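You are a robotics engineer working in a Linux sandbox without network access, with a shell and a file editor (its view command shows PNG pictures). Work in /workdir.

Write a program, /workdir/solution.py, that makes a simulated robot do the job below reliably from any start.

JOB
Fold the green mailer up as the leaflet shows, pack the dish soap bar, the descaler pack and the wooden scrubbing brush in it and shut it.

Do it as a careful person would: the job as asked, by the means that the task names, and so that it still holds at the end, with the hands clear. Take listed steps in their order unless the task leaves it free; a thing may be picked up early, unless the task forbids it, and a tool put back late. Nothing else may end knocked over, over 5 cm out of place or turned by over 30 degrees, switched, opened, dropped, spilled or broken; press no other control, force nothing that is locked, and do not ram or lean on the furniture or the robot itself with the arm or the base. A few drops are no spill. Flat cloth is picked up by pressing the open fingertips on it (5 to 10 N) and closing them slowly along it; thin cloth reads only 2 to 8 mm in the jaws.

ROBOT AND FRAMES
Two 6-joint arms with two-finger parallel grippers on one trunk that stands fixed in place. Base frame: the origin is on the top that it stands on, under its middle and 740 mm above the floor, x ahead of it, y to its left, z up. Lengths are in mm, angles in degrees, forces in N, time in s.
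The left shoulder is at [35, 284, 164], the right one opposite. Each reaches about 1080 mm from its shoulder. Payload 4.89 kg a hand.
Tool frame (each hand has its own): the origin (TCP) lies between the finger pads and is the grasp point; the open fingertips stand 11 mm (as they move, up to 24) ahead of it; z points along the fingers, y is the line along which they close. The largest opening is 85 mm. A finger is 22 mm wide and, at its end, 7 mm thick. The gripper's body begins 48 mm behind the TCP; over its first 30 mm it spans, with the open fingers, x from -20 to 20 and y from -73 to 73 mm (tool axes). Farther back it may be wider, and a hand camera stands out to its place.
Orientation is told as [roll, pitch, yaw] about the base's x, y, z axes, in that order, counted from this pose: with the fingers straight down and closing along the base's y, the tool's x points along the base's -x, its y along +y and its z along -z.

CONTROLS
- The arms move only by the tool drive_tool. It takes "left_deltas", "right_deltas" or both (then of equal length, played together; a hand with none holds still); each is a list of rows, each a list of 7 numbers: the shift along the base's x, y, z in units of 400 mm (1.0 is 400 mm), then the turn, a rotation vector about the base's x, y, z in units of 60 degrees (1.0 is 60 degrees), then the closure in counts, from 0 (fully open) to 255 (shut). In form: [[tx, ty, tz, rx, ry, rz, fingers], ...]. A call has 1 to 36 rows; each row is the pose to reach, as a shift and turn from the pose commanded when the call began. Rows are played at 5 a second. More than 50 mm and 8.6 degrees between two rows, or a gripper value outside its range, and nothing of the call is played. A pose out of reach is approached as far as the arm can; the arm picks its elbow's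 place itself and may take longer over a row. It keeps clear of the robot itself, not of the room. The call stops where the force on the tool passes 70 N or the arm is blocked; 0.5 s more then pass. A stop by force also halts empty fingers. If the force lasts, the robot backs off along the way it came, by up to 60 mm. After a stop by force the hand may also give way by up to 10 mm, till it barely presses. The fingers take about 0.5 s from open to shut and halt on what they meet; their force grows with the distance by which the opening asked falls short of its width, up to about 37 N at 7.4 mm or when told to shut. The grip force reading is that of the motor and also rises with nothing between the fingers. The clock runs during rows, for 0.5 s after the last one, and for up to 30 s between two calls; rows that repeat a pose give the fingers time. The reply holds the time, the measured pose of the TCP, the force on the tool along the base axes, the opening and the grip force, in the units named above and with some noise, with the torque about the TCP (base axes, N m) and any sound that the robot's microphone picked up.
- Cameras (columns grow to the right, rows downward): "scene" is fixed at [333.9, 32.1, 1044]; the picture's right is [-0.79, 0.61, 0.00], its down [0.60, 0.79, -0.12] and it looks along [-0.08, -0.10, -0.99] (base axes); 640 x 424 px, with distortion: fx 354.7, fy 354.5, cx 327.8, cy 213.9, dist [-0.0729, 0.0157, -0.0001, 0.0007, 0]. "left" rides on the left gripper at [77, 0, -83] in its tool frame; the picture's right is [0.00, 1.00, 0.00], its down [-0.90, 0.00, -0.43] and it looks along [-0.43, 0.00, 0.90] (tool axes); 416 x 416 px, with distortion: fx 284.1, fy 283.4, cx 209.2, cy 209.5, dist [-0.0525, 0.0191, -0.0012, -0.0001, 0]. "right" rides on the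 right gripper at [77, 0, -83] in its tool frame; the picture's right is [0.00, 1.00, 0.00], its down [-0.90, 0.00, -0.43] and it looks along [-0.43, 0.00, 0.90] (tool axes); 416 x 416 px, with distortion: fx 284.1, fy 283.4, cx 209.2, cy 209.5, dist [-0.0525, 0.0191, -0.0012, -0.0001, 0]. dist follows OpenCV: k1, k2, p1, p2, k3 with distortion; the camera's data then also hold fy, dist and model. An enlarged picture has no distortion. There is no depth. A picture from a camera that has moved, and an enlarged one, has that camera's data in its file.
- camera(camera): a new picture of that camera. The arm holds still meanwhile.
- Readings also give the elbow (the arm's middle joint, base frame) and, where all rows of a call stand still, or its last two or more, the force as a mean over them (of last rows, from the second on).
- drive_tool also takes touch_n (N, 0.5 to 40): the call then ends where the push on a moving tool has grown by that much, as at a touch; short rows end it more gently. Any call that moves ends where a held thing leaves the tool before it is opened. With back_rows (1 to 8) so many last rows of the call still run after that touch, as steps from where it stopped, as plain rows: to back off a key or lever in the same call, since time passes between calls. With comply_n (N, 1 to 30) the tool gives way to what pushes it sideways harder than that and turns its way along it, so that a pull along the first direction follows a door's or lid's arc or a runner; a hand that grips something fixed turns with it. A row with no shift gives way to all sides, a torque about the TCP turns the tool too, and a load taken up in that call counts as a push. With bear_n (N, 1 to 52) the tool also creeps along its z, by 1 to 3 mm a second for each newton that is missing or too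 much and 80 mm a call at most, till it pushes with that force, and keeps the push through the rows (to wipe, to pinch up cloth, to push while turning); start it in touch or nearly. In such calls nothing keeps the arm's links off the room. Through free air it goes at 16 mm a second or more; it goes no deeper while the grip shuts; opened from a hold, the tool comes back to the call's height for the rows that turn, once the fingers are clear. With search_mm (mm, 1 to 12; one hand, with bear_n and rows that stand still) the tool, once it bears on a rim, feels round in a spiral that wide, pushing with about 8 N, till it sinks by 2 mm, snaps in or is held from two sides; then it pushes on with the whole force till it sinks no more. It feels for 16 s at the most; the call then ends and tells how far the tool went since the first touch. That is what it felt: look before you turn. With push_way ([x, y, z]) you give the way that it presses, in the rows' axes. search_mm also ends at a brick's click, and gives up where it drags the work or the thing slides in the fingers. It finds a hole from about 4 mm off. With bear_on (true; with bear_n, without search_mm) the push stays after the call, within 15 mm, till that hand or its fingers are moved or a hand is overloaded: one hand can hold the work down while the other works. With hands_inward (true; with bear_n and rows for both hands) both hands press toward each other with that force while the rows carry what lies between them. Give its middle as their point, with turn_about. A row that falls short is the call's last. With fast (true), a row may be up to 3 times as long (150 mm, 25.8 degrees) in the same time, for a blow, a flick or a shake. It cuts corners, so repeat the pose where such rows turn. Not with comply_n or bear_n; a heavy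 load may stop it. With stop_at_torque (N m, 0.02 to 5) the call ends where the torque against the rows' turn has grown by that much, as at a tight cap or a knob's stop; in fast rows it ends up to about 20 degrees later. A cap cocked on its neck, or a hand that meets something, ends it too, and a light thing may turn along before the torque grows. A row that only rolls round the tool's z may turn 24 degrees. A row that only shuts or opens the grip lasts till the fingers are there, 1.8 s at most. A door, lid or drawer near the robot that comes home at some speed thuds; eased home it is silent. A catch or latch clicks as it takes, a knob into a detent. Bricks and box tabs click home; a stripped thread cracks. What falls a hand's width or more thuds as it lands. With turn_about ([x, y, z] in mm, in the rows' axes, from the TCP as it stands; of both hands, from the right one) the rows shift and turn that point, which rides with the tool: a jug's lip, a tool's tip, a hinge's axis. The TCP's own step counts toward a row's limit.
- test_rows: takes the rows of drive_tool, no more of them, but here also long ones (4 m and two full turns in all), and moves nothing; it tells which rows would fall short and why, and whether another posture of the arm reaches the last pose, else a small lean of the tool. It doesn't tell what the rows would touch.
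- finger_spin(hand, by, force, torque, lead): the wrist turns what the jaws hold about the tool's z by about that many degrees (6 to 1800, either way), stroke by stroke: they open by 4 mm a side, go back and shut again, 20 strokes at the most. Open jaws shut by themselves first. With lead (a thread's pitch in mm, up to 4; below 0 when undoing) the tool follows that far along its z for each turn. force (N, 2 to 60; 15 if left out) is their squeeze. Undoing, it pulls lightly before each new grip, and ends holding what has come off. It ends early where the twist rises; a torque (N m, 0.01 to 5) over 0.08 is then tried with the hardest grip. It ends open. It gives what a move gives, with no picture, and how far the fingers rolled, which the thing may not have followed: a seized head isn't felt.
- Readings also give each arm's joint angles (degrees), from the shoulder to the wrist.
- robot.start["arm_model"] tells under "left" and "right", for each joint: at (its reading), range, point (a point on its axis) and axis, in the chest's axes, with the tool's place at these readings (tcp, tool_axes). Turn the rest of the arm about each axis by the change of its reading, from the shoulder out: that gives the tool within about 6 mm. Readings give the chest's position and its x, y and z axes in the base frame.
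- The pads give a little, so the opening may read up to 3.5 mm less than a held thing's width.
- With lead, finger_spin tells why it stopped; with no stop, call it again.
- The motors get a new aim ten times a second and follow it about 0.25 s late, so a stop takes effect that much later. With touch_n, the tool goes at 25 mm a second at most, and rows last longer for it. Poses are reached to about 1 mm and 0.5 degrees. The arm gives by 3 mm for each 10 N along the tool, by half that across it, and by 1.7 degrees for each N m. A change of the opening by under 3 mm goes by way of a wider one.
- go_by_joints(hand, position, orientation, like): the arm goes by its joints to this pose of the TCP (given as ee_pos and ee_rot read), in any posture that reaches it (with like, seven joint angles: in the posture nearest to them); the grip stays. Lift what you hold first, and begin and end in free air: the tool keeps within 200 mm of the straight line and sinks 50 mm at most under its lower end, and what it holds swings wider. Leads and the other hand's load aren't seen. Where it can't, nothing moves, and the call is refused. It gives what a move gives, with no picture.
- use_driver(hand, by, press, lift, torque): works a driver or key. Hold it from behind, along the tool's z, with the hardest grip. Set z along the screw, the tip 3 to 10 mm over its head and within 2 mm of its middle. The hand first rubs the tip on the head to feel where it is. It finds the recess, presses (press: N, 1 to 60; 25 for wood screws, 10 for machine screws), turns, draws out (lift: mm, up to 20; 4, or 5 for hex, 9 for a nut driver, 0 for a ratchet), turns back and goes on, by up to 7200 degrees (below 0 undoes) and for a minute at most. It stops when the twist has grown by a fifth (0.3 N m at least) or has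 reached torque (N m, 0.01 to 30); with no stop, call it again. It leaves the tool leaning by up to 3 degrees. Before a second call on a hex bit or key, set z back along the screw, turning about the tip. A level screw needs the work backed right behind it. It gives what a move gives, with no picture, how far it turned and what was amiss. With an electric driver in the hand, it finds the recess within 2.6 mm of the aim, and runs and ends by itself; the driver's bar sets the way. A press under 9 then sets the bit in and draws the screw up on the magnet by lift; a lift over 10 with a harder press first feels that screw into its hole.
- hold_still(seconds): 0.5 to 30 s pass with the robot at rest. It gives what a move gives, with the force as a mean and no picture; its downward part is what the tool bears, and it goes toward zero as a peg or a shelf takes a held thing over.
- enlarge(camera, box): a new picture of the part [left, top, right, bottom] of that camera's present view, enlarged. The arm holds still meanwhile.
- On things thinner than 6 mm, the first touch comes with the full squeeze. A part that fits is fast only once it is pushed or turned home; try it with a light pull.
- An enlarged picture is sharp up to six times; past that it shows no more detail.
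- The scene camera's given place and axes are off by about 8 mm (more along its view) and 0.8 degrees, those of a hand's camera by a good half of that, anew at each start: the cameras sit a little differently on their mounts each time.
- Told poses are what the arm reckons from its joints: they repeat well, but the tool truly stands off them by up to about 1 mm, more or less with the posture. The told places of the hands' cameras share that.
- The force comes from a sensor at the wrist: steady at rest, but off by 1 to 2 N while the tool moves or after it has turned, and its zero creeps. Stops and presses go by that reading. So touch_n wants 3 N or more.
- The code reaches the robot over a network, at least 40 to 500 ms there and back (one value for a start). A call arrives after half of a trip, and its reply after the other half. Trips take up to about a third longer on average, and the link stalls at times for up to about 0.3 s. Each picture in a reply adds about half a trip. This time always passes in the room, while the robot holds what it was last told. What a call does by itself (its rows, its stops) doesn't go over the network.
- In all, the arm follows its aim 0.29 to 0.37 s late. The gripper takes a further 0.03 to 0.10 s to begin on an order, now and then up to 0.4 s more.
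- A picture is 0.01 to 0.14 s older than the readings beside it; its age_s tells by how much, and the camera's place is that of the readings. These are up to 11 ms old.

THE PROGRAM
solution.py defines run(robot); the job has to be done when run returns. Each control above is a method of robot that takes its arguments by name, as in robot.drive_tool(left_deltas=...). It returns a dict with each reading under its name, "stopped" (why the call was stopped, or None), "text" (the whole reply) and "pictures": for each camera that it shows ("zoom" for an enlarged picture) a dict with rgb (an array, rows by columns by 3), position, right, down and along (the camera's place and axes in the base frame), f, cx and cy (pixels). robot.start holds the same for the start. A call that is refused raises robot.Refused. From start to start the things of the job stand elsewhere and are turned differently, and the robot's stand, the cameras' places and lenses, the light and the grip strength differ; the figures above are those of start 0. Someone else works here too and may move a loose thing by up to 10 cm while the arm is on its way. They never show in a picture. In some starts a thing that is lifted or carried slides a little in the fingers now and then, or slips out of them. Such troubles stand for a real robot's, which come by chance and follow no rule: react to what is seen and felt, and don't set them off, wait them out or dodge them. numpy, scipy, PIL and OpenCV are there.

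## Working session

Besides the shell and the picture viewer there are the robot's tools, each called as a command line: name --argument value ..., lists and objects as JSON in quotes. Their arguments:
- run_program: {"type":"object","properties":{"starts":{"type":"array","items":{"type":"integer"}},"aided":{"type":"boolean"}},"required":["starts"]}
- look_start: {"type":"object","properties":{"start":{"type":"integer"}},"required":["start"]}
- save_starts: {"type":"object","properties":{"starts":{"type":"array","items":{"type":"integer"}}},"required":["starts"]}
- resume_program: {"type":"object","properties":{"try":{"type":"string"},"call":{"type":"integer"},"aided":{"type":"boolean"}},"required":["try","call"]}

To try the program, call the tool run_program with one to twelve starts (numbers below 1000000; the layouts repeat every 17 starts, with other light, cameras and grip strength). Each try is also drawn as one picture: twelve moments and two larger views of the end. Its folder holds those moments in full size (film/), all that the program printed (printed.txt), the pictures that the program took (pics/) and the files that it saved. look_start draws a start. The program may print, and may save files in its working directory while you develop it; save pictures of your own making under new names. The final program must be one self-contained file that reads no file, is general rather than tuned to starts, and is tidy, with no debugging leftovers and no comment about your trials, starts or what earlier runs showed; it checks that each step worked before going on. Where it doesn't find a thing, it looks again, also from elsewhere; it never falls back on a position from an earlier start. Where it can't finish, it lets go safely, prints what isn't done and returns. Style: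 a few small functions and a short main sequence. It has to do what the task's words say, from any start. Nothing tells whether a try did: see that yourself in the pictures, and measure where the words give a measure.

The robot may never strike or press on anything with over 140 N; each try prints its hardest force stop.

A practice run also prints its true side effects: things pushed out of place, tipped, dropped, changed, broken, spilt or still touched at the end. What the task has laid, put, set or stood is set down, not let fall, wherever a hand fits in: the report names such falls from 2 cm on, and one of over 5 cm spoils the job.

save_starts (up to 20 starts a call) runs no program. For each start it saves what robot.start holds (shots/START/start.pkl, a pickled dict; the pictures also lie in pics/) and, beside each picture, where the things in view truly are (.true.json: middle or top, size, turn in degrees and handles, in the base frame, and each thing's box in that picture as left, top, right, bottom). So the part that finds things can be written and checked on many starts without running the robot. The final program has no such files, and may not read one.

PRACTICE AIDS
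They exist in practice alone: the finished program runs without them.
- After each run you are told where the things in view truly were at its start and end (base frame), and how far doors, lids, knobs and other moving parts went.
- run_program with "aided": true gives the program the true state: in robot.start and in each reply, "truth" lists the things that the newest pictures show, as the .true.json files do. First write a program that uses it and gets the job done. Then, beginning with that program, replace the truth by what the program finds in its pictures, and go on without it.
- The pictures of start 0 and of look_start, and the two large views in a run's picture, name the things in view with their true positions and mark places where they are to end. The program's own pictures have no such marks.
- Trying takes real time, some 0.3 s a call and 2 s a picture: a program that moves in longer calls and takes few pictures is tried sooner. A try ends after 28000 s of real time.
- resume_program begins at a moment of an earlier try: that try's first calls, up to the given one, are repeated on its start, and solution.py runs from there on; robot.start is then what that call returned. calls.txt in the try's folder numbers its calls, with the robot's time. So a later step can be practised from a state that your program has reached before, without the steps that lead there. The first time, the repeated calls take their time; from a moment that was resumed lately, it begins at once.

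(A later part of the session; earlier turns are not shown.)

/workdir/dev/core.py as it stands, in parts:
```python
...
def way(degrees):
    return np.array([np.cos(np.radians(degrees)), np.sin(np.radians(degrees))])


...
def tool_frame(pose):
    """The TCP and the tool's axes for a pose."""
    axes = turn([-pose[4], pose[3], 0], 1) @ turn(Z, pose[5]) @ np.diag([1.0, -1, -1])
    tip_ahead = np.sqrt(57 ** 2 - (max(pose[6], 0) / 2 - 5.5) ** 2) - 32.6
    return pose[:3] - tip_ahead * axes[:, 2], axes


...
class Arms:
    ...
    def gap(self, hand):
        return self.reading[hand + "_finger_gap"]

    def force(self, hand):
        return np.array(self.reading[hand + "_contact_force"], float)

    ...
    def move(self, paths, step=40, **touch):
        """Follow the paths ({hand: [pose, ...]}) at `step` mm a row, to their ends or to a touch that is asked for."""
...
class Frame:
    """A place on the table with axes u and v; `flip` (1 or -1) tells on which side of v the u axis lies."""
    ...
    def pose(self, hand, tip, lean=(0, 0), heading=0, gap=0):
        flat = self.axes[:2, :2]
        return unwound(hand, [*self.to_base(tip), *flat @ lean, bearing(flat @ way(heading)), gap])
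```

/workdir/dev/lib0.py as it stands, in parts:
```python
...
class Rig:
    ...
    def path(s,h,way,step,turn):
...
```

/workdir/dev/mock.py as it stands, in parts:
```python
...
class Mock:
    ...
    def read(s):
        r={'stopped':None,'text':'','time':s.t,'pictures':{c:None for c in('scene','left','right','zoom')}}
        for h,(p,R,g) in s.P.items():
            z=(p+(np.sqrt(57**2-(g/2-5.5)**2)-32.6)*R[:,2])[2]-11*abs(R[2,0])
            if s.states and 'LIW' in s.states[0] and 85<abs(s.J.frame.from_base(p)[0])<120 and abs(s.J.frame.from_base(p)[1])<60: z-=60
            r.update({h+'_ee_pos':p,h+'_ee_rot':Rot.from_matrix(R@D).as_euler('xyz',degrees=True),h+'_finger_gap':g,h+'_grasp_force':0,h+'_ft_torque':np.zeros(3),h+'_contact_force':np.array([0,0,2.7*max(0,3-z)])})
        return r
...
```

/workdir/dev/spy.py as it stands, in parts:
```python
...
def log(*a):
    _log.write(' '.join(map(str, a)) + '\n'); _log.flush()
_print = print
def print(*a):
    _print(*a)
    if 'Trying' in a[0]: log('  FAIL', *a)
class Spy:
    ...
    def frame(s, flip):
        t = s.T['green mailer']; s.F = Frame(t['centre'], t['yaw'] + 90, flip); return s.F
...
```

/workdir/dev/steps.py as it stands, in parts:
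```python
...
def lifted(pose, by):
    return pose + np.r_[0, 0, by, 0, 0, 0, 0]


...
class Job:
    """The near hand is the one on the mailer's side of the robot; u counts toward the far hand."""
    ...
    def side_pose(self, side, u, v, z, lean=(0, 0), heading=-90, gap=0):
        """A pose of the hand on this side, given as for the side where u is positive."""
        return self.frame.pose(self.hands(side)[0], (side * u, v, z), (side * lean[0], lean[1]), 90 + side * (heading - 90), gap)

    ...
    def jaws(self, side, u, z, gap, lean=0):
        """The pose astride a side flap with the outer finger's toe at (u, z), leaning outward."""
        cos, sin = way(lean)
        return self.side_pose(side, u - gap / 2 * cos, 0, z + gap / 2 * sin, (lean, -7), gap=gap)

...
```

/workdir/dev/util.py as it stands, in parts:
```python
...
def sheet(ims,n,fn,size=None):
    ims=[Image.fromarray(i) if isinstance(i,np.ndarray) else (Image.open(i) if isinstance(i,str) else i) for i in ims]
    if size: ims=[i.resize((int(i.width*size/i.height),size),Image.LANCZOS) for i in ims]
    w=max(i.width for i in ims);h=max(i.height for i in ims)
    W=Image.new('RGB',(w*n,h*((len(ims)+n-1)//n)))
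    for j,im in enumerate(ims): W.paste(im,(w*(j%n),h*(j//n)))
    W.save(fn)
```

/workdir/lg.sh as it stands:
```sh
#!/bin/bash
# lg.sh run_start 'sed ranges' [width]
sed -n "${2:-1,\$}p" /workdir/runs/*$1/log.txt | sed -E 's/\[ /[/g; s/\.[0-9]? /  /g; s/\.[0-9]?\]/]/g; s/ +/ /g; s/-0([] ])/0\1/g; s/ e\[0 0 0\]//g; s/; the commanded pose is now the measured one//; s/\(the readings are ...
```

```bash
cd /workdir; ./lg.sh 035_start13612 '/^#101 /,$' 170 | grep -v -E "view|let_go" | head -50; for s in 15313 17010 5114; do echo $s; ./lg.sh 035_start$s '/== 6/,/== 7/' 170 | grep -E "SEE|roll_in" | sed -n '1p;7,13p'; done
```

```text
 SEE mailer 0,147 [251,4 -153,6] 212,4 err [-5,6 -0,7] -0,6 
#106 fly<slide L g49 F[0 0 0 ] R g49 F[2 0 2] |
#107 slide<side_wall L F[0 0 0 ] R g2 F[2 0 2] | mailer[253,-158,2],122,1 FW89 LFE86
#108 slide<side_wall L F[0 0 0] R g30 F[2 0 2] | mailer[257,-164,2],123,0 BW78 FW86 LFE83
 SEE mailer 0,149 [252,3 -159,7] 212,0 err [-6,1 -1,7] -1,0 
#111 fly<hold_side L g36 F[4 0 4] R g60 F[-2 0 -3] |
#112 hold_side<side_wall L e[0 0 2] g2 F[4 0 9] R F[-2 0 -3] | mailer[252,-161,3],121,1 BW87 RBE88 ROW1
#113 hold_side<side_wall L e[0 0 10] g2 F[11 2 32] R F[-2 0 -3] |
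#114 side_wall L F[7 0 30] R g80 F[-3 0 -2] | LBE89 LFE89 LOW87
#115 roll_in<side_wall L F[9 0 31] R g54 F[-3 -1 -3] |
#116 roll_in<side_wall L F[8 0 29] R g50 F[-3 0 -2] | LIW70 LWT55
#117 roll_in<side_wall L F[9 -1 32] R e[0 0 1] g45 F[-4 0 -2] | LIW80 LOW90 LWT62
#118 roll_in<side_wall L F[8 0 31 ] R g38 F[-4 0 -2] | LIW87 LWT67
#119 roll_in<side_wall L F[7 0 31] R e[0 0 1 ] g33 F[-3 0 -1] | LIW91 LWT71
#120 roll_in<side_wall L F[4 0 4] R e[0 0 1] g20 F[-1 0 -3] | LIW103 ['stopped in row 2 (right hand): the held thing left the tool']
#121 roll_in<side_wall L e[0 0 10] g2 F[12 -1 34] R g17 F[-6 0 0] |
#122 roll_in<side_wall L F[12 -1 34] R e[-1 0 0] g9 F[-5 -2 -3] | LIW112 LWT68
#123 roll_in<side_wall L F[11 -1 33] R e[0 -1 0] g9 F[-7 -1 -2] |
#124 roll_in<side_wall L F[11 -2 34] R e[0 -1 4] g9 F[-6 0 10] |
#125 roll_in<side_wall L F[11 -1 34] R g35 F[-2 0 -3] | LIW109
#126 roll_in<side_wall L F[9 -1 33] R g0 F[-2 0 -2] |
#127 roll_in<side_wall L F[9 -1 33] R e[1 0 11 ] g0 F[2 7 29] |
#128 roll_in<side_wall L F[9 -1 34] R g0 F[-2 0 -3] |
 FAIL Trying again: the side wall's tabs did not click home.
 SEE mailer 0,150 [249, -157,2] 210,2 err [-6,1 -1,1] -0,8 
#134 fly<slide L g50 F[0 0 0] R g49 F[2 0 3 ] |
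#135 slide<side_wall L F[-1 0 0 ] R e[0 0 0 ] g2 F[2 0 2] | mailer[250,-162,3],120,1 BW78 FW88 LFE85
#136 slide<side_wall L F[0 0 0] R g30 F[2 0 2] | mailer[256,-164,2],123,0 FW86 LFE83
 SEE mailer 0,149 [252,1 -160, ] 211,9 err [-5,5 -1,2] -1,1 
#139 fly<hold_side L g36 F[3 -1 5 ] R g59 F[-2 0 -2] |
#140 hold_side<side_wall L e[0 0 2] g2 F[3 0 9] R F[-1 0 -3] | mailer[253,-160,3],121,1 BW87 RBE90
#141 hold_side<side_wall L e[0 0 10] g2 F[8 2 30] R F[-1 0 -3] |
#142 side_wall L F[8 -1 31] R g80 F[-4 -1 -3 ] | LBE89 LFE89 LOW86
#143 roll_in<side_wall L F[7 0 30 ] R g54 F[-3 0 -3] | LOW83
#144 roll_in<side_wall L F[6 0 29] R g50 F[-3 0 -2] | LIW73 LOW86 LWT55
#145 roll_in<side_wall L F[7 0 31] R g46 F[-3 0 -2] | LIW82 LWT61 ROW2
#146 roll_in<side_wall L F[7 0 31] R g40 F[-3 0 -2] | LIW89 LOW88 LWT67
#147 roll_in<side_wall L F[8 0 35] R g35 F[-2 0 -2] | LIW93 LWT70
#148 roll_in<side_wall L F[3 0 6 ] R g20 F[-2 0 -3 ] | LIW104 ['stopped in row 2 (right hand): the held thing left the tool']
#149 roll_in<side_wall L e[0 0 10] g2 F[8 -1 34] R g17 F[-4 -1 -1] | LOW90
#150 roll_in<side_wall L F[8 -1 33] R g9 F[-2 0 -3] | LIW112
#151 roll_in<side_wall L F[8 -1 33] R g9 F[-2 0 -3] |
#152 roll_in<side_wall L F[7 0 33] R e[0 0 3] g9 F[-1 2 9] |
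#153 roll_in<side_wall L F[7 -1 32] R e[0 0 0 ] g36 F[-2 0 -3] | LIW95 LWT68
#154 roll_in<side_wall L F[8 0 33] R g0 F[-3 0 -3] | LBE85 LFE82 LIW66 LOW51 LWT50
#155 roll_in<side_wall L F[7 -1 33] R e[0 0 11] g0 F[-1 10 32] | LIW78 LWT40
#156 roll_in<side_wall L F[8 -1 34 ] R e[0 0 0 ] g0 F[-3 0 -3] | LIW67 LWT44
 FAIL Trying again: the side wall's tabs did not click home.
 SEE mailer 0,150 [249,9 -154,7] 211,2 err [-5,3 -0,5] -0,8 
#162 fly<slide L g49 F[0 -1 0 ] R g49 F[2 0 2] |
15313
 SEE mailer 0,138 [252,7 -161,5] 212,9 err [-0,2 -1,3] -0,1 
#94 roll_in<side_wall L F[0 -1 24] R e[0 0 1 ] g20 F[0 0 -5] | LIW98 LWT73
#95 roll_in<side_wall L F[0 -1 24] R e[-1 0 1] g9 F[-4 -1 -4] | LIW108
#96 roll_in<side_wall L F[0 -1 24] R g9 F[-4 0 -4] |
#97 roll_in<side_wall L F[0 -1 24] R e[0 0 2] g9 F[-3 0 0 ] | LIW100 LWT81 ['heard: click, click']
#98 roll_in<side_wall L F[0 -1 24] R g36 F[-1 0 -6] |
#99 roll_in<side_wall L F[0 -1 25 ] R g0 F[0 0 -5] |
#100 roll_in<side_wall L F[0 -1 24 ] R e[0 0 9] g0 F[1 6 21] | LIW86 LWT95
17010
 SEE mailer 0,134 [252,9 -159,8] 212,4 err [-1,6 -0,3] -0,6 
#94 roll_in<side_wall L F[2 5 26] R e[0 0 1] g20 F[-1 1 1] | LIW99 LWT72
#95 roll_in<side_wall L F[2 5 27 ] R e[-1 0 0] g9 F[-2 1 0 ] | LIW109
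#96 roll_in<side_wall L F[2 5 27 ] R e[-1 0 0] g9 F[-4 0 0] |
#97 roll_in<side_wall L F[2 5 27] R e[-1 0 3] g9 F[-4 1 7] | LIW100 LWT80 ['heard: click, click']
#98 roll_in<side_wall L F[2 5 26] R g36 F[-1 0 0] |
#99 roll_in<side_wall L F[2 4 26] R g0 F[-1 0 0] |
#100 roll_in<side_wall L F[1 5 26] R e[0 0 9] g0 F[0 7 28] | LIW86 LWT95
5114
 SEE mailer 0,144 [255,3 -159,2] 213,3 err [-0,5 0,7] 0,3 
#93 roll_in<side_wall L F[-4 0 -1 ] R g35 F[1 2 1] | LIW66 ['stopped in row 2 (right hand): the held thing left the tool']
#94 roll_in<side_wall L e[-2 -1 9] g3 F[-2 -1 25 ] R g35 F[0 2 2] |
#95 roll_in<side_wall L F[-3 -1 24] R e[0 0 1] g21 F[-1 2 3] | LIW95 LWT74
#96 roll_in<side_wall L F[-2 -1 24] R e[-1 0 1] g9 F[-4 1 1] | LIW104
#97 roll_in<side_wall L F[-2 -1 25] R e[-1 -1 1] g9 F[-5 1 2 ] | LWT77
#98 roll_in<side_wall L F[-2 -1 24] R e[-1 0 3] g9 F[-3 0 8] | LIW100 LWT80 ['heard: click, click']
#99 roll_in<side_wall L F[-3 0 22] R g35 F[1 1 0] |
```

```bash
cd /workdir; ls runs/035_start1702/pics | grep png | tail -22 | tr '\n' ' '; cd dev; python - <<'E'
import util,glob
f=sorted(glob.glob('/workdir/runs/035_start1702/pics/*right.png'))
print(len(f))
util.sheet(f[-15:-5],5,'a.png',330)
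E
```

```text
197_right.png 200_right.png 202_right.png 216_right.png 218_right.png 221_right.png 235_right.png 237_right.png 239_right.png 252_right.png 254_right.png 256_right.png 264_right.png 267_right.png 269_right.png 271_right.png 273_right.png 279_right.png 281_right.png 284_right.png 286_right.png 288_right.png 35
```

View /workdir/dev/a.png

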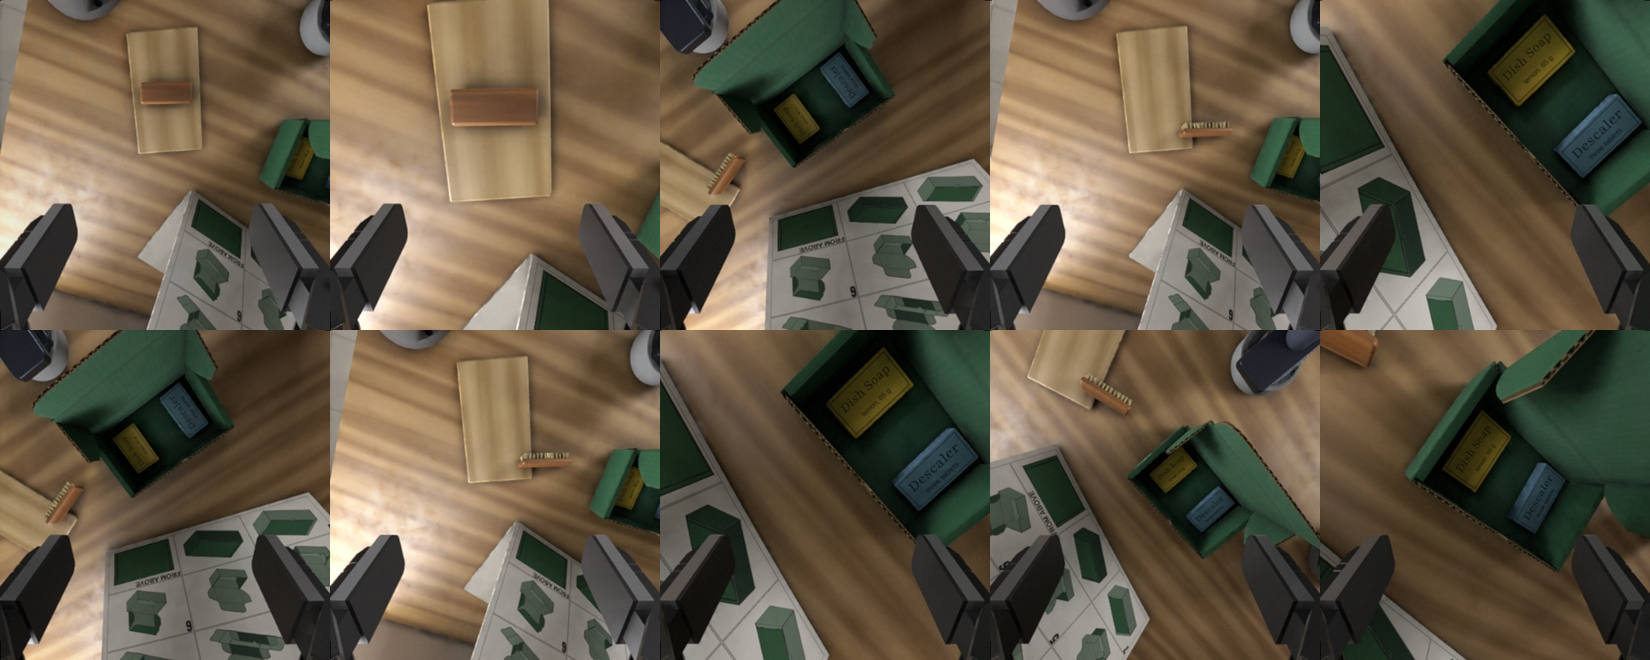

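```bash
cd /workdir; python - <<'E'
import glob,re
for d in sorted(glob.glob('runs/03[1345]_*')):
    try: L=open(d+'/log.txt').read().split('\n')
    except: continue
    A={}; out=[]; k=0; cur=None
    for l in L:
        if '|' in l:
            for n,v in re.findall(r'\b([A-Z]{1,3})(-?\d+)\b',l.split('|')[1]): A[n]=int(v)
        if 'roll_in' in l:
            if cur is None: cur=[]; 
            if 'left the tool' in l and 'click' not in l: continue
            m=[x for x in re.findall(r'\b([LR])(?:IW|WT)\d',l)]
            if m: s=m[0]
            cur.append((dict(A),'click' in l))
        elif cur:
            i=next((i for i,c in enumerate(cur) if c[1]),None)
            out.append(f"{i}:"+' '.join(f"{c[0].get(s+'WT')}/{c[0].get(s+'IW')}" for c in cur[5:9])+f" F{cur[7][0].get('FW')}B{cur[7][0].get('BW')}" if len(cur)>8 else 'x'); cur=None
    print(d[5:],' | '.join(out[:3]))
E
grep -n "" runs/035_start13612/calls.txt | sed -n '88,104p' | cut -c1-120
```

```text
031_start10 8:72/100 72/109 72/109 80/100 F84B86 | 11:71/103 71/111 71/111 77/103 F84B86
031_start11 8:71/102 76/105 76/105 80/100 F86B85 | 11:70/110 70/110 70/110 70/110 F86B85
031_start12 9:71/102 71/109 71/109 80/100 F86B84 | None:93/87 93/87 93/87 93/87 F86B84 | None:93/87 93/87 93/87 93/87 F86B84
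031_start13 11:71/101 76/105 76/105 76/105 F86B85 | 11:70/106 70/111 70/111 70/111 F86B85
031_start14 8:73/98 70/110 70/110 80/101 F86B86 | 11:71/103 71/110 71/110 78/102 F86B86
031_start15 8:73/98 69/109 69/109 80/100 F85B86 | 8:73/100 73/107 73/107 81/99 F85B86
031_start6 6:72/99 81/99 81/99 81/99 F86B87 | 11:72/103 72/109 72/109 72/109 F86B87
031_start7 8:73/97 69/109 69/109 80/100 F86B87 | 8:72/101 72/109 72/109 80/100 F86B87
031_start8 8:71/102 71/111 71/111 80/100 F85B86 | 11:71/103 71/110 71/110 71/110 F85B86
033_start10 8:71/102 75/105 75/105 80/100 F84B86 | 8:72/102 72/110 72/110 80/100 F84B86
033_start11 8:75/94 70/106 70/110 80/101 F85B86 | 8:72/101 72/108 72/108 81/100 F85B86
033_start13 11:69/105 69/111 69/111 72/108 F85B86 | None:71/103 69/111 69/111 69/111 F85B86 | 11:69/108 69/112 69/112 69/112 F85B86
033_start13209 8:71/101 71/109 71/109 80/101 F86B85 | 11:70/109 70/109 70/109 70/109 F86B85
033_start14 8:73/98 69/110 69/110 80/100 F85B87 | 8:72/101 72/106 74/106 80/100 F85B87
033_start20979 8:74/97 69/108 69/111 80/100 F86B85 | 8:72/101 72/107 72/107 80/100 F86B85
033_start238060 8:71/102 71/109 71/109 80/100 F85B85 | 6:70/110 80/101 80/101 80/101 F85B85
033_start6 None:74/96 71/104 71/104 71/104 F86B86 | 8:72/99 69/110 69/110 81/99 F86B91 | None:72/102 72/107 72/107 72/107 F86B91
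034_start10 8:71/102 73/107 73/107 81/100 F84B86 | 11:71/103 71/110 71/110 71/110 F84B86
034_start11 8:74/96 69/110 69/110 80/100 F86B84 | 8:73/99 73/109 73/109 81/100 F86B84
034_start13209 8:72/99 72/110 72/110 80/100 F86B86 | 9:72/101 72/110 72/110 79/101 F86B86
034_start14 8:74/96 70/110 70/110 80/100 F85B87 | 11:71/103 71/110 71/110 71/110 F85B87
034_start20979 8:72/99 72/109 72/109 80/101 F85B85 | 8:73/99 70/110 70/110 81/99 F85B85
034_start2229 8:70/103 70/110 70/110 80/101 F85B85 | 11:72/101 72/109 72/109 77/104 F85B85
034_start403 9:72/101 78/101 78/101 78/101 F86B87 | 11:72/100 72/109 72/109 77/103 F86B87
035_start10209 8:77/92 69/107 69/110 81/100 F85B86 | 11:73/100 71/109 71/109 79/101 F85B86
035_start11911 11:71/101 71/109 71/109 76/104 F85B85 | 8:73/100 73/108 73/108 80/100 F85B85
035_start13612 None:70/104 70/111 70/111 70/111 F86B84 | None:71/103 68/112 68/112 68/112 F86B87 | None:70/104 70/112 70/112 70/112 F86B87
035_start15313 8:73/98 73/108 73/108 81/100 F86B86 | 8:75/97 70/110 70/110 81/100 F86B86
035_start17010 8:72/99 72/109 72/109 80/100 F86B85 | 9:74/98 71/109 71/109 80/100 F86B85
035_start1702 8:72/99 77/103 77/103 80/100 F85B87 | 11:72/102 72/110 72/110 72/110 F85B87
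035_start3415 8:72/99 69/110 69/110 80/100 F85B87 | 11:72/102 72/108 72/108 72/108 F85B87
035_start5114 8:74/95 74/104 77/104 80/100 F85B84 | 8:72/102 72/108 72/108 80/100 F85B84
035_start6804 8:71/101 76/104 76/104 81/99 F86B87 | 9:71/103 71/110 71/110 80/100 F86B87
035_start8506 8:72/100 70/110 70/110 80/100 F86B87 | 8:71/103 71/111 71/111 80/100 F86B87
88:88 278.8 s drive_tool
89:89 280.1 s drive_tool
90:90 281.4 s drive_tool
91:91 283.5 s drive_tool
92:92 285.2 s drive_tool
93:93 286.4 s drive_tool
94:94 288.2 s drive_tool
95:95 289.3 s drive_tool
96:96 290.4 s drive_tool
97:97 291.6 s drive_tool
98:98 293.7 s drive_tool
99:99 296.4 s drive_tool
100:100 298.0 s drive_tool
101:101 301.0 s drive_tool
102:102 303.1 s drive_tool
103:103 310.1 s drive_tool
104:104 313.7 s drive_tool
```

```bash
cd /workdir/dev; python - <<'E'
import util,glob,os
from PIL import Image
f=sorted(glob.glob('/workdir/runs/035_start13612/pics/*left.png'),key=lambda s:int(os.path.basename(s).split('_')[0]))
print([os.path.basename(x) for x in f])
ims=[Image.open(x).crop((60,0,356,270)).resize((740,675),Image.LANCZOS) for x in (f[4],f[10])]
util.sheet(ims,2,'a.png')
E
```

```text
['000_left.png', '004_left.png', '006_left.png', '009_left.png', '026_left.png', '062_left.png', '074_left.png', '080_left.png', '093_left.png', '099_left.png', '136_left.png', '141_left.png', '167_left.png', '173_left.png', '198_left.png', '204_left.png']
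```

View /workdir/dev/a.png

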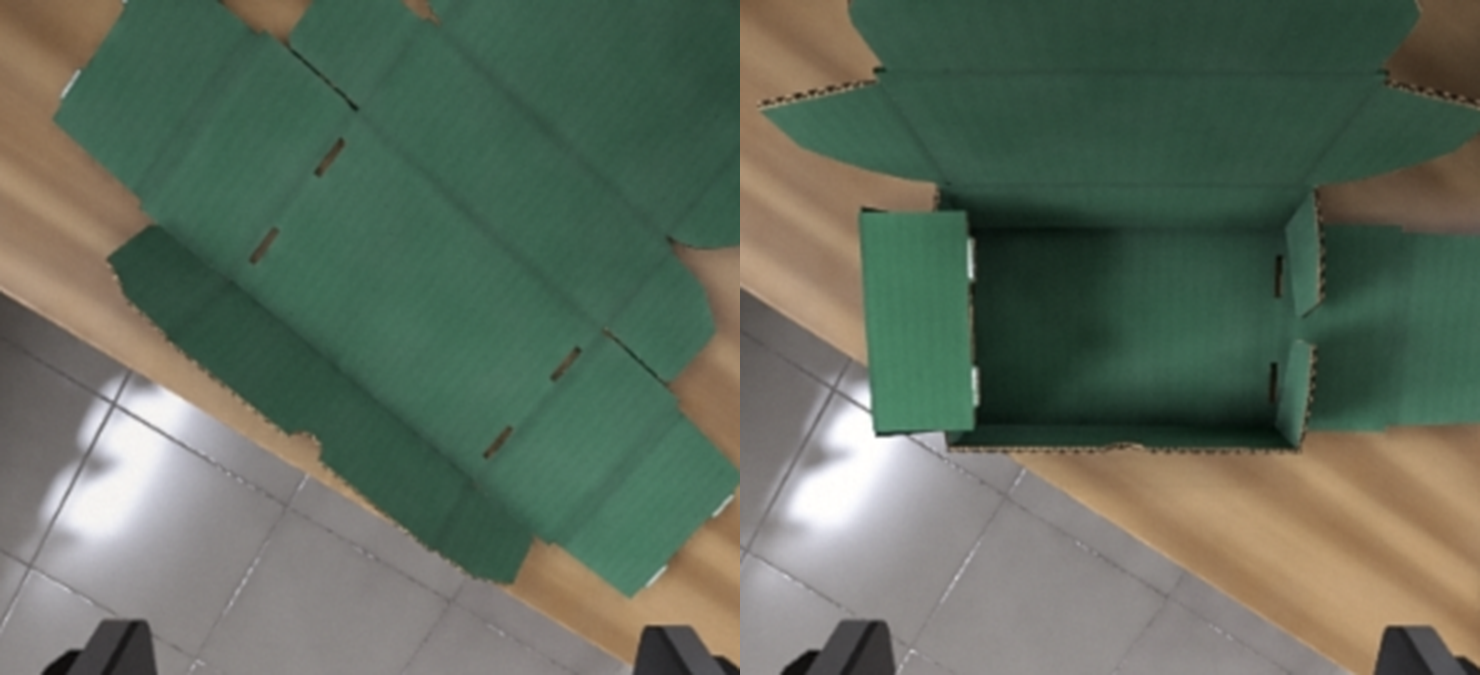

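```bash
cd /workdir/dev; cat > f6.py <<'E'
def run(robot):
    robot = Spy(robot); J = robot.J = Job(robot); A = robot.arms = J.arms
    J.frame = robot.F = Frame((253.8, -160.4), 212.3, 1); side = -1; hand = 'right'; S = 'left'
    def go(pose, n=2, step=10, tag=''):
        A.move({hand: [pose] * n}, step=step); T = robot.T
        a, b, c = (T[f'{S} {k}']['now'] for k in ('outer wall', 'wall top', 'inner wall'))
        tab = np.array([98, 1.5]) + 63 * way(a) + 7 * way(a + b) + 63.5 * way(a + b + c)
        _print(tag, a, b, c, 'tab', tab, 'g', A.gap(hand), 'F', A.force(hand) @ J.frame.axes, 'FW BW', T['front wall']['now'], T['back wall']['now'], 'CLICK' * ('click' in A.reading['text']))
    EXP(J, A, side, go)
E
cat > x1.py <<'E'
def EXP(J, A, side, go):
    for at in ((110, 21, 35, -12), (106, 20, 26, -9), (103, 19, 17, -6), (101, 19, 13, -2), (99, 19, 7), (95.5, 19, 0), (99, 14, 7), (112, 17, 36)): go(J.jaws(side, *at), tag=at)
    top = J.side_pose(side, 93, 0, 66, (0, -7))
    go(J.jaws(side, 112, 85, 36)); go(lifted(top, 19)); go(lifted(top, 6))
    for z in (-3, -10, -16, 0, 25): go(lifted(top, z), 2, 2 if z < 25 else 10, z)
E
cat core.py sight.py steps.py main.py spy.py f6.py x1.py > ../solution.py
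```

```text
(no output)
```

resume_program --try "035_start13612" --call 92 --aided true

```text
start 13612: the program crashed; ended at 286 s after 1 calls; force stops 0; side effects: parcel is still touched; parcel right back ear is still touched; parcel right side is still touched; parcel left inner is still touched; picture: runs/036_start13612/film.png
truly, at the start (base frame, mm): green mailer middle [218.0, -169.0, 2.0], turned 56.0 degrees; dish soap bar middle [268.0, 202.0, 18.0], turned 59.0 degrees; green mailer inside top [215.0, -166.0, 3.0], turned 56.0 degrees; descaler pack middle [149.0, 283.0, 18.0], turned 54.0 degrees; wooden scrubbing brush middle [209.0, 243.0, 19.0], turned 53.0 degrees; green mailer right front ear middle [360.0, -117.0, 2.0], turned to -0.0 degrees (shut 90.0, open 0.0); green mailer right inner wall middle [329.0, -3.0, 2.0], turned to 0.0 degrees (shut 90.0, open 0.0); green mailer right wall top middle [310.0, -31.0, 2.0], turned to -0.0 degrees (shut 90.0, open 0.0); green mailer right outer wall middle [290.0, -60.0, 2.0], turned to -0.0 degrees (shut 90.0, open 0.0); green mailer front wall middle [293.0, -219.0, 2.0], turned to 0.0 degrees (shut 90.0, open 0.0)
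truly, at the end (base frame, mm): green mailer middle [256.0, -160.0, 2.0], turned 123.0 degrees; dish soap bar middle [268.0, 202.0, 18.0], turned 59.0 degrees; green mailer inside top [253.0, -163.0, 3.0], turned 123.0 degrees; descaler pack middle [149.0, 283.0, 18.0], turned 54.0 degrees; wooden scrubbing brush middle [209.0, 243.0, 19.0], turned 53.0 degrees; green mailer left inner wall middle [301.0, -230.0, 35.0], turned to 75.7 degrees (shut 90.0, open 0.0); green mailer left outer wall middle [310.0, -243.0, 33.0], turned to 89.1 degrees (shut 90.0, open 0.0); green mailer left wall top middle [308.0, -241.0, 65.0], turned to 87.2 degrees (shut 90.0, open 0.0); green mailer left front ear middle [338.0, -221.0, 34.0], turned to 89.4 degrees (shut 90.0, open 0.0); green mailer right outer wall middle [186.0, -51.0, 4.0], turned to 4.1 degrees (shut 90.0, open 0.0); green mailer back wall middle [204.0, -194.0, 33.0], turned to 83.7 degrees (shut 90.0, open 0.0); green mailer right lid wing middle [139.0, -105.0, 122.0], turned to 0.5 degrees (shut 90.0, open 0.0); green mailer front wall middle [308.0, -127.0, 33.0], turned to 84.2 degrees (shut 90.0, open 0.0); green mailer right inner wall middle [148.0, 7.0, 9.0], turned to 0.0 degrees (shut 90.0, open 0.0); green mailer left lid wing middle [259.0, -290.0, 122.0], turned to 0.2 degrees (shut 90.0, open 0.0); green mailer lid middle [199.0, -197.0, 122.0], turned to 3.9 degrees (shut 90.0, open 0.0)
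truly, parts that move: green mailer right front ear turns from 90 (shut) to 0 (open) degrees: -0 at the start, -22.2 to 161.4 on the way, 82.6 at the end; green mailer right inner wall turns from 90 (shut) to 0 (open) degrees: 0 at the start, 0 to 0 on the way, 0 at the end; green mailer right wall top turns from 90 (shut) to 0 (open) degrees: -0 at the start, -0 to 1.8 on the way, 0.9 at the end; green mailer right outer wall turns from 90 (shut) to 0 (open) degrees: -0 at the start, -0.2 to 19.5 on the way, 4.1 at the end; green mailer front wall turns from 90 (shut) to 0 (open) degrees: 0 at the start, 0 to 144.4 on the way, 84.2 at the end; green mailer left front ear turns from 90 (shut) to 0 (open) degrees: -0 at the start, -22.2 to 160.4 on the way, 89.4 at the end; green mailer back wall turns from 90 (shut) to 0 (open) degrees: -0 at the start, -0.1 to 139.2 on the way, 83.7 at the end; green mailer lid turns from 90 (shut) to 0 (open) degrees: -0 at the start, -0 to 16.3 on the way, 3.9 at the end
Traceback (most recent call last):
  File "solution.py", line 1024, in run
    EXP(J, A, side, go)
    ~~~^^^^^^^^^^^^^^^^
  File "solution.py", line 1026, in EXP
    for at in ((110, 21, 35, -12), (106, 20, 26, -9), (103, 19, 17, -6), (101, 19, 13, -2), (99, 19, 7), (95.5, 19, 0), (99, 14, 7), (112, 17, 36)): go(J.jaws(side, *at), tag=at)
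                                                                                                                                                     ~~^^^^^^^^^^^^^^^^^^^^^^^^^^^
  File "solution.py", line 1023, in go
    _print(tag, a, b, c, 'tab', tab, 'g', A.gap(hand), 'F', A.force(hand) @ J.frame.axes, 'FW BW', T['front wall']['now'], T['back wall']['now'], 'CLICK' * ('click' in A.reading['text']))
                                                                                                   ~^^^^^^^^^^^^^^
KeyError: 'front wall'
```

```bash
cd /workdir/dev; sed -i "s/T\['front wall'\]\['now'\], T\['back wall'\]\['now'\]/[T.get(k, {}).get('now') for k in ('front wall', 'back wall', S + ' front ear', S + ' back ear')]/" f6.py; cat core.py sight.py steps.py main.py spy.py f6.py x1.py > ../solution.py
```

```text
(no output)
```

resume_program --try "035_start13612" --call 92 --aided true

```text
start 13612: the program ran to its end; ended at 309 s after 16 calls; force stops 0; side effects: parcel is still touched; parcel right back ear is still touched; parcel right side is still touched; picture: runs/037_start13612/film.png
truly, at the start (base frame, mm): green mailer middle [218.0, -169.0, 2.0], turned 56.0 degrees; dish soap bar middle [268.0, 202.0, 18.0], turned 59.0 degrees; green mailer inside top [215.0, -166.0, 3.0], turned 56.0 degrees; descaler pack middle [149.0, 283.0, 18.0], turned 54.0 degrees; wooden scrubbing brush middle [209.0, 243.0, 19.0], turned 53.0 degrees; green mailer right front ear middle [360.0, -117.0, 2.0], turned to -0.0 degrees (shut 90.0, open 0.0); green mailer right inner wall middle [329.0, -3.0, 2.0], turned to 0.0 degrees (shut 90.0, open 0.0); green mailer right wall top middle [310.0, -31.0, 2.0], turned to -0.0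 degrees (shut 90.0, open 0.0); green mailer right outer wall middle [290.0, -60.0, 2.0], turned to -0.0 degrees (shut 90.0, open 0.0); green mailer front wall middle [293.0, -219.0, 2.0], turned to 0.0 degrees (shut 90.0, open 0.0)
truly, at the end (base frame, mm): green mailer middle [256.0, -160.0, 2.0], turned 123.0 degrees; dish soap bar middle [268.0, 202.0, 18.0], turned 59.0 degrees; green mailer inside top [253.0, -163.0, 4.0], turned 123.0 degrees; descaler pack middle [149.0, 283.0, 18.0], turned 54.0 degrees; wooden scrubbing brush middle [209.0, 243.0, 19.0], turned 53.0 degrees; green mailer right back ear middle [174.0, -100.0, 34.0], turned to 90.0 degrees (shut 90.0, open 0.0); green mailer left wall top middle [308.0, -240.0, 66.0], turned to 88.8 degrees (shut 90.0, open 0.0); green mailer right outer wall middle [186.0, -51.0, 4.0], turned to 4.1 degrees (shut 90.0, open 0.0); green mailer right front ear middle [233.0, -58.0, 34.0], turned to 82.6 degrees (shut 90.0, open 0.0); green mailer left lid wing middle [259.0, -289.0, 123.0], turned to 0.2 degrees (shut 90.0, open 0.0); green mailer right wall top middle [167.0, -22.0, 6.0], turned to 0.9 degrees (shut 90.0, open 0.0); green mailer left inner wall middle [306.0, -237.0, 35.0], turned to 90.5 degrees (shut 90.0, open 0.0); green mailer left outer wall middle [310.0, -243.0, 34.0], turned to 89.5 degrees (shut 90.0, open 0.0); green mailer left front ear middle [338.0, -221.0, 35.0], turned to 89.5 degrees (shut 90.0, open 0.0); green mailer back wall middle [204.0, -194.0, 34.0], turned to 83.9 degrees (shut 90.0, open 0.0); green mailer right lid wing middle [139.0, -104.0, 122.0], turned to 0.5 degrees (shut 90.0, open 0.0)
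truly, parts that move: green mailer right front ear turns from 90 (shut) to 0 (open) degrees: -0 at the start, -0 to 82.6 on the way, 82.6 at the end; green mailer right inner wall turns from 90 (shut) to 0 (open) degrees: 0 at the start, 0 to 0 on the way, 0 at the end; green mailer right wall top turns from 90 (shut) to 0 (open) degrees: -0 at the start, -0 to 0.9 on the way, 0.9 at the end; green mailer right outer wall turns from 90 (shut) to 0 (open) degrees: -0 at the start, -0 to 4.1 on the way, 4.1 at the end; green mailer front wall turns from 90 (shut) to 0 (open) degrees: 0 at the start, 0 to 84.2 on the way, 84.1 at the end; green mailer left inner wall turns from 90 (shut) to 0 (open) degrees: 74.6 at the start, 74.6 to 110.7 on the way, 90.5 at the end; green mailer right back ear turns from 90 (shut) to 0 (open) degrees: 89.9 at the start, 89.9 to 90 on the way, 90 at the end; green mailer left outer wall turns from 90 (shut) to 0 (open) degrees: 89.4 at the start, 89.1 to 90.5 on the way, 89.5 at the end
(110, 21, 35, -12) 89.1 87.2 75.7 tab [72.4  4.6] g 35.5 F [-2.4 -0.2 -2.1] FW BW [84.2, 83.7, 89.4, None] 
(106, 20, 26, -9) 90.4 77.6 90.1 tab [77.6  3.8] g 25.6 F [-3.1 -0.5 -2.7] FW BW [84.1, 83.7, 90.5, None] 
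(103, 19, 17, -6) 90.5 69.4 104.9 tab [85.1  3.7] g 17.6 F [-4.8  0.1 -1.8] FW BW [84.1, 83.7, 91.7, None] 
(101, 19, 13, -2) 90.4 68.5 110.0 tab [89.8  3.5] g 10.9 F [-6.3 -0.2 -2. ] FW BW [84.1, 83.7, 90.7, None] 
(99, 19, 7) 90.0 69.3 110.7 tab [91.5  3.5] g 9.1 F [-4.6 -0.2 -3.2] FW BW [84.1, 83.7, 89.6, None] 
(95.5, 19, 0) 90.0 69.3 110.7 tab [91.5  3.5] g 9.1 F [-3.8 -0.3 -1.6] FW BW [84.1, 83.7, 89.6, None] 
(99, 14, 7) 89.8 75.4 104.8 tab [91.5  2.8] g 9.1 F [-3.4  1.4  7.6] FW BW [84.1, 83.7, 89.5, None] 
(112, 17, 36) 89.7 75.9 103.3 tab [90.3  2.8] g 35.5 F [-3.2 -0.4 -3.3] FW BW [84.1, 83.7, 89.5, None] 
 89.7 75.9 103.3 tab [90.3  2.8] g 35.5 F [-2.6 -0.6 -3.9] FW BW [84.1, 83.7, 89.5, None] 
 89.7 75.9 103.3 tab [90.3  2.8] g 0.0 F [-3.1 -0.6 -3.7] FW BW [84.1, 83.7, 89.5, None] 
 89.7 75.9 103.3 tab [90.3  2.8] g 0.0 F [-2.8 -0.3 -3.1] FW BW [84.1, 83.7, 89.5, None] 
-3 89.6 80.8 98.4 tab [90.2  2.2] g 0.0 F [-1.8  4.8 11.9] FW BW [84.1, 83.7, 89.5, None] CLICK
-10 89.5 87.5 92.6 tab [91.1  1.4] g 0.0 F [ 0.1  9.5 29.7] FW BW [84.1, 83.8, 89.5, None] 
-16 89.5 89.2 90.5 tab [90.7  1.2] g 0.0 F [ 1.  14.5 47.6] FW BW [84.1, 83.9, 89.5, None] 
0 89.5 88.9 90.4 tab [90.2  1.2] g 0.0 F [-3.  -2.1  0. ] FW BW [84.1, 84.0, 89.5, None] 
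25 89.5 88.8 90.5 tab [90.2  1.2] g 0.0 F [-2.7 -0.9 -3.4] FW BW [84.1, 83.9, 89.5, None]
```

```bash
cd /workdir/dev; cat > x1.py <<'E'
def EXP(J, A, side, go):
    A.pose['right'] = J.jaws(side, 110, 21, 35, -12); A.aim['right'] = tool_frame(A.pose['right'])
    for at in ((103, 19, 17, -6), (99, 19, 7), (95.5, 19, 0), (99, 14, 7), (112, 17, 36)): go(J.jaws(side, *at), tag=at)
    top = J.side_pose(side, 93, 0, 66, (0, -7))
    A.move({'right': [J.jaws(side, 112, 85, 36), lifted(top, 19), lifted(top, 6)]}, step=15)
    for z in (-10, -16, -20, 0, 25, 25, 25, 25, 25, 25): go(lifted(top, z), 3, 2 if z < 25 else 10, z)
E
cat core.py sight.py steps.py main.py spy.py f6.py x1.py > ../solution.py
```

```text
(no output)
```

resume_program --try "035_start13612" --call 92 --aided true

```text
start 13612: the program ran to its end; ended at 311 s after 16 calls; force stops 0; side effects: parcel is still touched; parcel right back ear is still touched; parcel right side is still touched; picture: runs/038_start13612/film.png
truly, at the start (base frame, mm): green mailer middle [218.0, -169.0, 2.0], turned 56.0 degrees; dish soap bar middle [268.0, 202.0, 18.0], turned 59.0 degrees; green mailer inside top [215.0, -166.0, 3.0], turned 56.0 degrees; descaler pack middle [149.0, 283.0, 18.0], turned 54.0 degrees; wooden scrubbing brush middle [209.0, 243.0, 19.0], turned 53.0 degrees; green mailer right front ear middle [360.0, -117.0, 2.0], turned to -0.0 degrees (shut 90.0, open 0.0); green mailer right inner wall middle [329.0, -3.0, 2.0], turned to 0.0 degrees (shut 90.0, open 0.0); green mailer right wall top middle [310.0, -31.0, 2.0], turned to -0.0 degrees (shut 90.0, open 0.0); green mailer right outer wall middle [290.0, -60.0, 2.0], turned to -0.0 degrees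 (shut 90.0, open 0.0); green mailer front wall middle [293.0, -219.0, 2.0], turned to 0.0 degrees (shut 90.0, open 0.0)
truly, at the end (base frame, mm): green mailer middle [256.0, -160.0, 2.0], turned 123.0 degrees; dish soap bar middle [268.0, 202.0, 18.0], turned 59.0 degrees; green mailer inside top [253.0, -162.0, 3.0], turned 123.0 degrees; descaler pack middle [149.0, 283.0, 18.0], turned 54.0 degrees; wooden scrubbing brush middle [209.0, 243.0, 19.0], turned 53.0 degrees; green mailer right back ear middle [174.0, -100.0, 34.0], turned to 90.1 degrees (shut 90.0, open 0.0); green mailer left inner wall middle [314.0, -250.0, 69.0], turned to 63.0 degrees (shut 90.0, open 0.0); green mailer right outer wall middle [186.0, -51.0, 4.0], turned to 4.0 degrees (shut 90.0, open 0.0); green mailer right front ear middle [233.0, -58.0, 34.0], turned to 82.6 degrees (shut 90.0, open 0.0); green mailer left lid wing middle [259.0, -289.0, 123.0], turned to 0.2 degrees (shut 90.0, open 0.0); green mailer left wall top middle [330.0, -275.0, 55.0], turned to 46.0 degrees (shut 90.0, open 0.0); green mailer right wall top middle [167.0, -22.0, 6.0], turned to 0.9 degrees (shut 90.0, open 0.0); green mailer left front ear middle [339.0, -223.0, 35.0], turned to 83.1 degrees (shut 90.0, open 0.0); green mailer left outer wall middle [320.0, -259.0, 27.0], turned to 51.4 degrees (shut 90.0, open 0.0); green mailer back wall middle [204.0, -194.0, 33.0], turned to 84.2 degrees (shut 90.0, open 0.0); green mailer right lid wing middle [140.0, -104.0, 122.0], turned to 0.5 degrees (shut 90.0, open 0.0)
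truly, parts that move: green mailer right front ear turns from 90 (shut) to 0 (open) degrees: -0 at the start, -0 to 82.6 on the way, 82.6 at the end; green mailer right inner wall turns from 90 (shut) to 0 (open) degrees: 0 at the start, 0 to 0 on the way, 0 at the end; green mailer right wall top turns from 90 (shut) to 0 (open) degrees: -0 at the start, -0 to 0.9 on the way, 0.9 at the end; green mailer right outer wall turns from 90 (shut) to 0 (open) degrees: -0 at the start, -0 to 4.1 on the way, 4 at the end; green mailer front wall turns from 90 (shut) to 0 (open) degrees: 0 at the start, 0 to 84.2 on the way, 84.2 at the end; green mailer left inner wall turns from 90 (shut) to 0 (open) degrees: 74.6 at the start, 63 to 111.2 on the way, 63 at the end; green mailer right back ear turns from 90 (shut) to 0 (open) degrees: 89.9 at the start, 89.9 to 90.1 on the way, 90.1 at the end; green mailer left outer wall turns from 90 (shut) to 0 (open) degrees: 89.4 at the start, 51.2 to 90.5 on the way, 51.4 at the end
(103, 19, 17, -6) 90.5 69.7 104.2 tab [84.7  3.7] g 17.9 F [-4.8 -0.4 -1.7] FW BW [84.2, 83.7, 91.8, None] 
(99, 19, 7) 90.0 68.8 111.2 tab [91.5  3.5] g 9.1 F [-7.   0.  -2.9] FW BW [84.2, 83.7, 89.6, None] 
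(95.5, 19, 0) 90.0 68.8 111.2 tab [91.5  3.5] g 9.1 F [-7.   0.2 -3.1] FW BW [84.2, 83.7, 89.6, None] 
(99, 14, 7) 90.0 69.0 111.0 tab [91.5  3.5] g 9.1 F [-6.3  3.4 12.1] FW BW [84.2, 83.7, 89.6, None] 
(112, 17, 36) 88.6 68.9 93.3 tab [72.2  7.2] g 36.5 F [-1.7 -0.1 -3.3] FW BW [84.2, 83.7, 89.3, None] 
-10 51.7 41.6 76.4 tab [74.2 69.3] g 0.0 F [-0.4 11.  32.4] FW BW [84.2, 83.9, 82.7, None] 
-16 52.4 38.0 80.2 tab [73.7 68.8] g 0.0 F [ 0.9 15.1 47.7] FW BW [84.2, 84.0, 83.5, None] 
-20 52.3 35.8 82.7 tab [74.1 68.5] g 0.0 F [ 2.6 17.4 59.8] FW BW [84.2, 84.3, 83.1, None] 
0 51.7 44.5 73.9 tab [73.7 68.8] g 0.0 F [-2.4 -1.2  2.9] FW BW [84.2, 84.3, 83.2, None] 
25 51.4 46.0 63.0 tab [76.6 79. ] g 0.0 F [-3.  -0.5 -3.2] FW BW [84.2, 84.2, 83.1, None] 
25 51.4 46.0 63.0 tab [76.6 79. ] g 0.0 F [-2.7 -0.7 -3.5] FW BW [84.2, 84.2, 83.1, None] 
25 51.4 46.0 63.0 tab [76.6 79. ] g 0.0 F [-3.  -0.7 -3.8] FW BW [84.2, 84.2, 83.1, None] 
25 51.4 46.0 63.0 tab [76.6 79. ] g 0.0 F [-3.  -0.8 -3.8] FW BW [84.2, 84.2, 83.1, None] 
25 51.4 46.0 63.0 tab [76.6 79. ] g 0.0 F [-2.6 -0.9 -3.2] FW BW [84.2, 84.2, 83.1, None] 
25 51.4 46.0 63.0 tab [76.6 79. ] g 0.0 F [-3.1 -0.8 -3.4] FW BW [84.2, 84.2, 83.1, None]
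```

```bash
cd /workdir/dev; cat > x1.py <<'E'
def EXP(J, A, side, go):
    A.pose['right'] = J.jaws(side, 110, 21, 35, -12); A.aim['right'] = tool_frame(A.pose['right'])
    go(J.jaws(side, 103, 23, 17, -6))
    P = [J.jaws(side, *at) for at in np.linspace((101, 23, 14, -2), (99, 17, 7, 0), 21)]
    for i in range(0, 21, 7):
        A.move({'right': P[i:i + 7]}); go(P[i + 6], 1, tag=i)
    go(J.jaws(side, 99, 12, 7))
E
cat core.py sight.py steps.py main.py spy.py f6.py x1.py > ../solution.py
```

```text
(no output)
```

resume_program --try "035_start13612" --call 92 --aided true

```text
start 13612: the program ran to its end; ended at 299 s after 9 calls; force stops 0; side effects: parcel is still touched; parcel right back ear is still touched; parcel right side is still touched; parcel left side is still touched; parcel left inner is still touched; picture: runs/039_start13612/film.png
truly, at the start (base frame, mm): green mailer middle [218.0, -169.0, 2.0], turned 56.0 degrees; dish soap bar middle [268.0, 202.0, 18.0], turned 59.0 degrees; green mailer inside top [215.0, -166.0, 3.0], turned 56.0 degrees; descaler pack middle [149.0, 283.0, 18.0], turned 54.0 degrees; wooden scrubbing brush middle [209.0, 243.0, 19.0], turned 53.0 degrees; green mailer right front ear middle [360.0, -117.0, 2.0], turned to -0.0 degrees (shut 90.0, open 0.0); green mailer right inner wall middle [329.0, -3.0, 2.0], turned to 0.0 degrees (shut 90.0, open 0.0); green mailer right wall top middle [310.0, -31.0, 2.0], turned to -0.0 degrees (shut 90.0, open 0.0); green mailer right outer wall middle [290.0, -60.0, 2.0], turned to -0.0 degrees (shut 90.0, open 0.0); green mailer front wall middle [293.0, -219.0, 2.0], turned to 0.0 degrees (shut 90.0, open 0.0)
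truly, at the end (base frame, mm): green mailer middle [256.0, -160.0, 2.0], turned 123.0 degrees; dish soap bar middle [268.0, 202.0, 18.0], turned 59.0 degrees; green mailer inside top [253.0, -162.0, 3.0], turned 123.0 degrees; descaler pack middle [149.0, 283.0, 18.0], turned 54.0 degrees; wooden scrubbing brush middle [209.0, 243.0, 19.0], turned 53.0 degrees; green mailer left inner wall middle [306.0, -237.0, 36.0], turned to 109.4 degrees (shut 90.0, open 0.0); green mailer left outer wall middle [310.0, -242.0, 33.0], turned to 90.0 degrees (shut 90.0, open 0.0); green mailer right back ear middle [174.0, -100.0, 35.0], turned to 90.5 degrees (shut 90.0, open 0.0); green mailer left wall top middle [308.0, -239.0, 66.0], turned to 70.7 degrees (shut 90.0, open 0.0); green mailer left front ear middle [338.0, -220.0, 34.0], turned to 89.6 degrees (shut 90.0, open 0.0); green mailer right outer wall middle [185.0, -51.0, 4.0], turned to 4.1 degrees (shut 90.0, open 0.0); green mailer right front ear middle [233.0, -58.0, 34.0], turned to 82.6 degrees (shut 90.0, open 0.0); green mailer right wall top middle [166.0, -22.0, 6.0], turned to 0.9 degrees (shut 90.0, open 0.0); green mailer back wall middle [203.0, -194.0, 33.0], turned to 82.8 degrees (shut 90.0, open 0.0); green mailer right lid wing middle [137.0, -105.0, 122.0], turned to 0.5 degrees (shut 90.0, open 0.0); green mailer right inner wall middle [148.0, 7.0, 9.0], turned to 0.0 degrees (shut 90.0, open 0.0)
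truly, parts that move: green mailer right front ear turns from 90 (shut) to 0 (open) degrees: -0 at the start, -0 to 82.6 on the way, 82.6 at the end; green mailer right inner wall turns from 90 (shut) to 0 (open) degrees: 0 at the start, 0 to 0 on the way, 0 at the end; green mailer right wall top turns from 90 (shut) to 0 (open) degrees: -0 at the start, -0 to 0.9 on the way, 0.9 at the end; green mailer right outer wall turns from 90 (shut) to 0 (open) degrees: -0 at the start, -0 to 4.1 on the way, 4.1 at the end; green mailer front wall turns from 90 (shut) to 0 (open) degrees: 0 at the start, 0 to 84.2 on the way, 84.2 at the end; green mailer left inner wall turns from 90 (shut) to 0 (open) degrees: 74.6 at the start, 74.6 to 110.9 on the way, 109.4 at the end; green mailer right back ear turns from 90 (shut) to 0 (open) degrees: 89.9 at the start, 89.9 to 90.5 on the way, 90.5 at the end; green mailer left outer wall turns from 90 (shut) to 0 (open) degrees: 89.4 at the start, 89.4 to 90.4 on the way, 90 at the end
 90.4 70.0 103.8 tab [84.5  3.7] g 16.8 F [-4.7 -0.7 -3.1] FW BW [84.2, 83.7, 90.0, None] 
0 90.0 69.2 107.4 tab [87.7  3.6] g 12.5 F [-4.7 -0.8 -3.1] FW BW [84.2, 83.0, 89.6, None] 
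7 90.4 69.1 110.9 tab [91.4  3.5] g 9.6 F [-7.4 -1.1 -2.8] FW BW [84.2, 82.8, 90.0, None] 
14 90.0 70.0 110.1 tab [91.5  3.4] g 9.6 F [-4.1  0.7  2.5] FW BW [84.2, 82.8, 89.6, None] 
 90.0 70.7 109.4 tab [91.5  3.3] g 9.6 F [-2.1 -0.3  7.8] FW BW [84.2, 82.8, 89.6, None]
```

```bash
cd /workdir/dev
cat > x1.py <<'E'
def EXP(J, A, side, go):
    A.pose['right'] = J.jaws(side, 110, 21, 35, -12); A.aim['right'] = tool_frame(A.pose['right'])
    for at in ((103, 19, 17, -6), (101, 46, 14, 4), (97.5, 46, 6, 4)): go(J.jaws(side, *at), tag=at)
    P = [J.jaws(side, *at) for at in np.linspace((97.5, 46, 6, 4), (98.5, 22, 6, -1), 25)[1:]]
    for i in range(0, 24, 3):
        A.move({'right': P[i:i + 2]}); go(P[i + 2], 1, tag=i)
E
cat core.py sight.py steps.py main.py spy.py f6.py x1.py > ../solution.py
```

```text
(no output)
```

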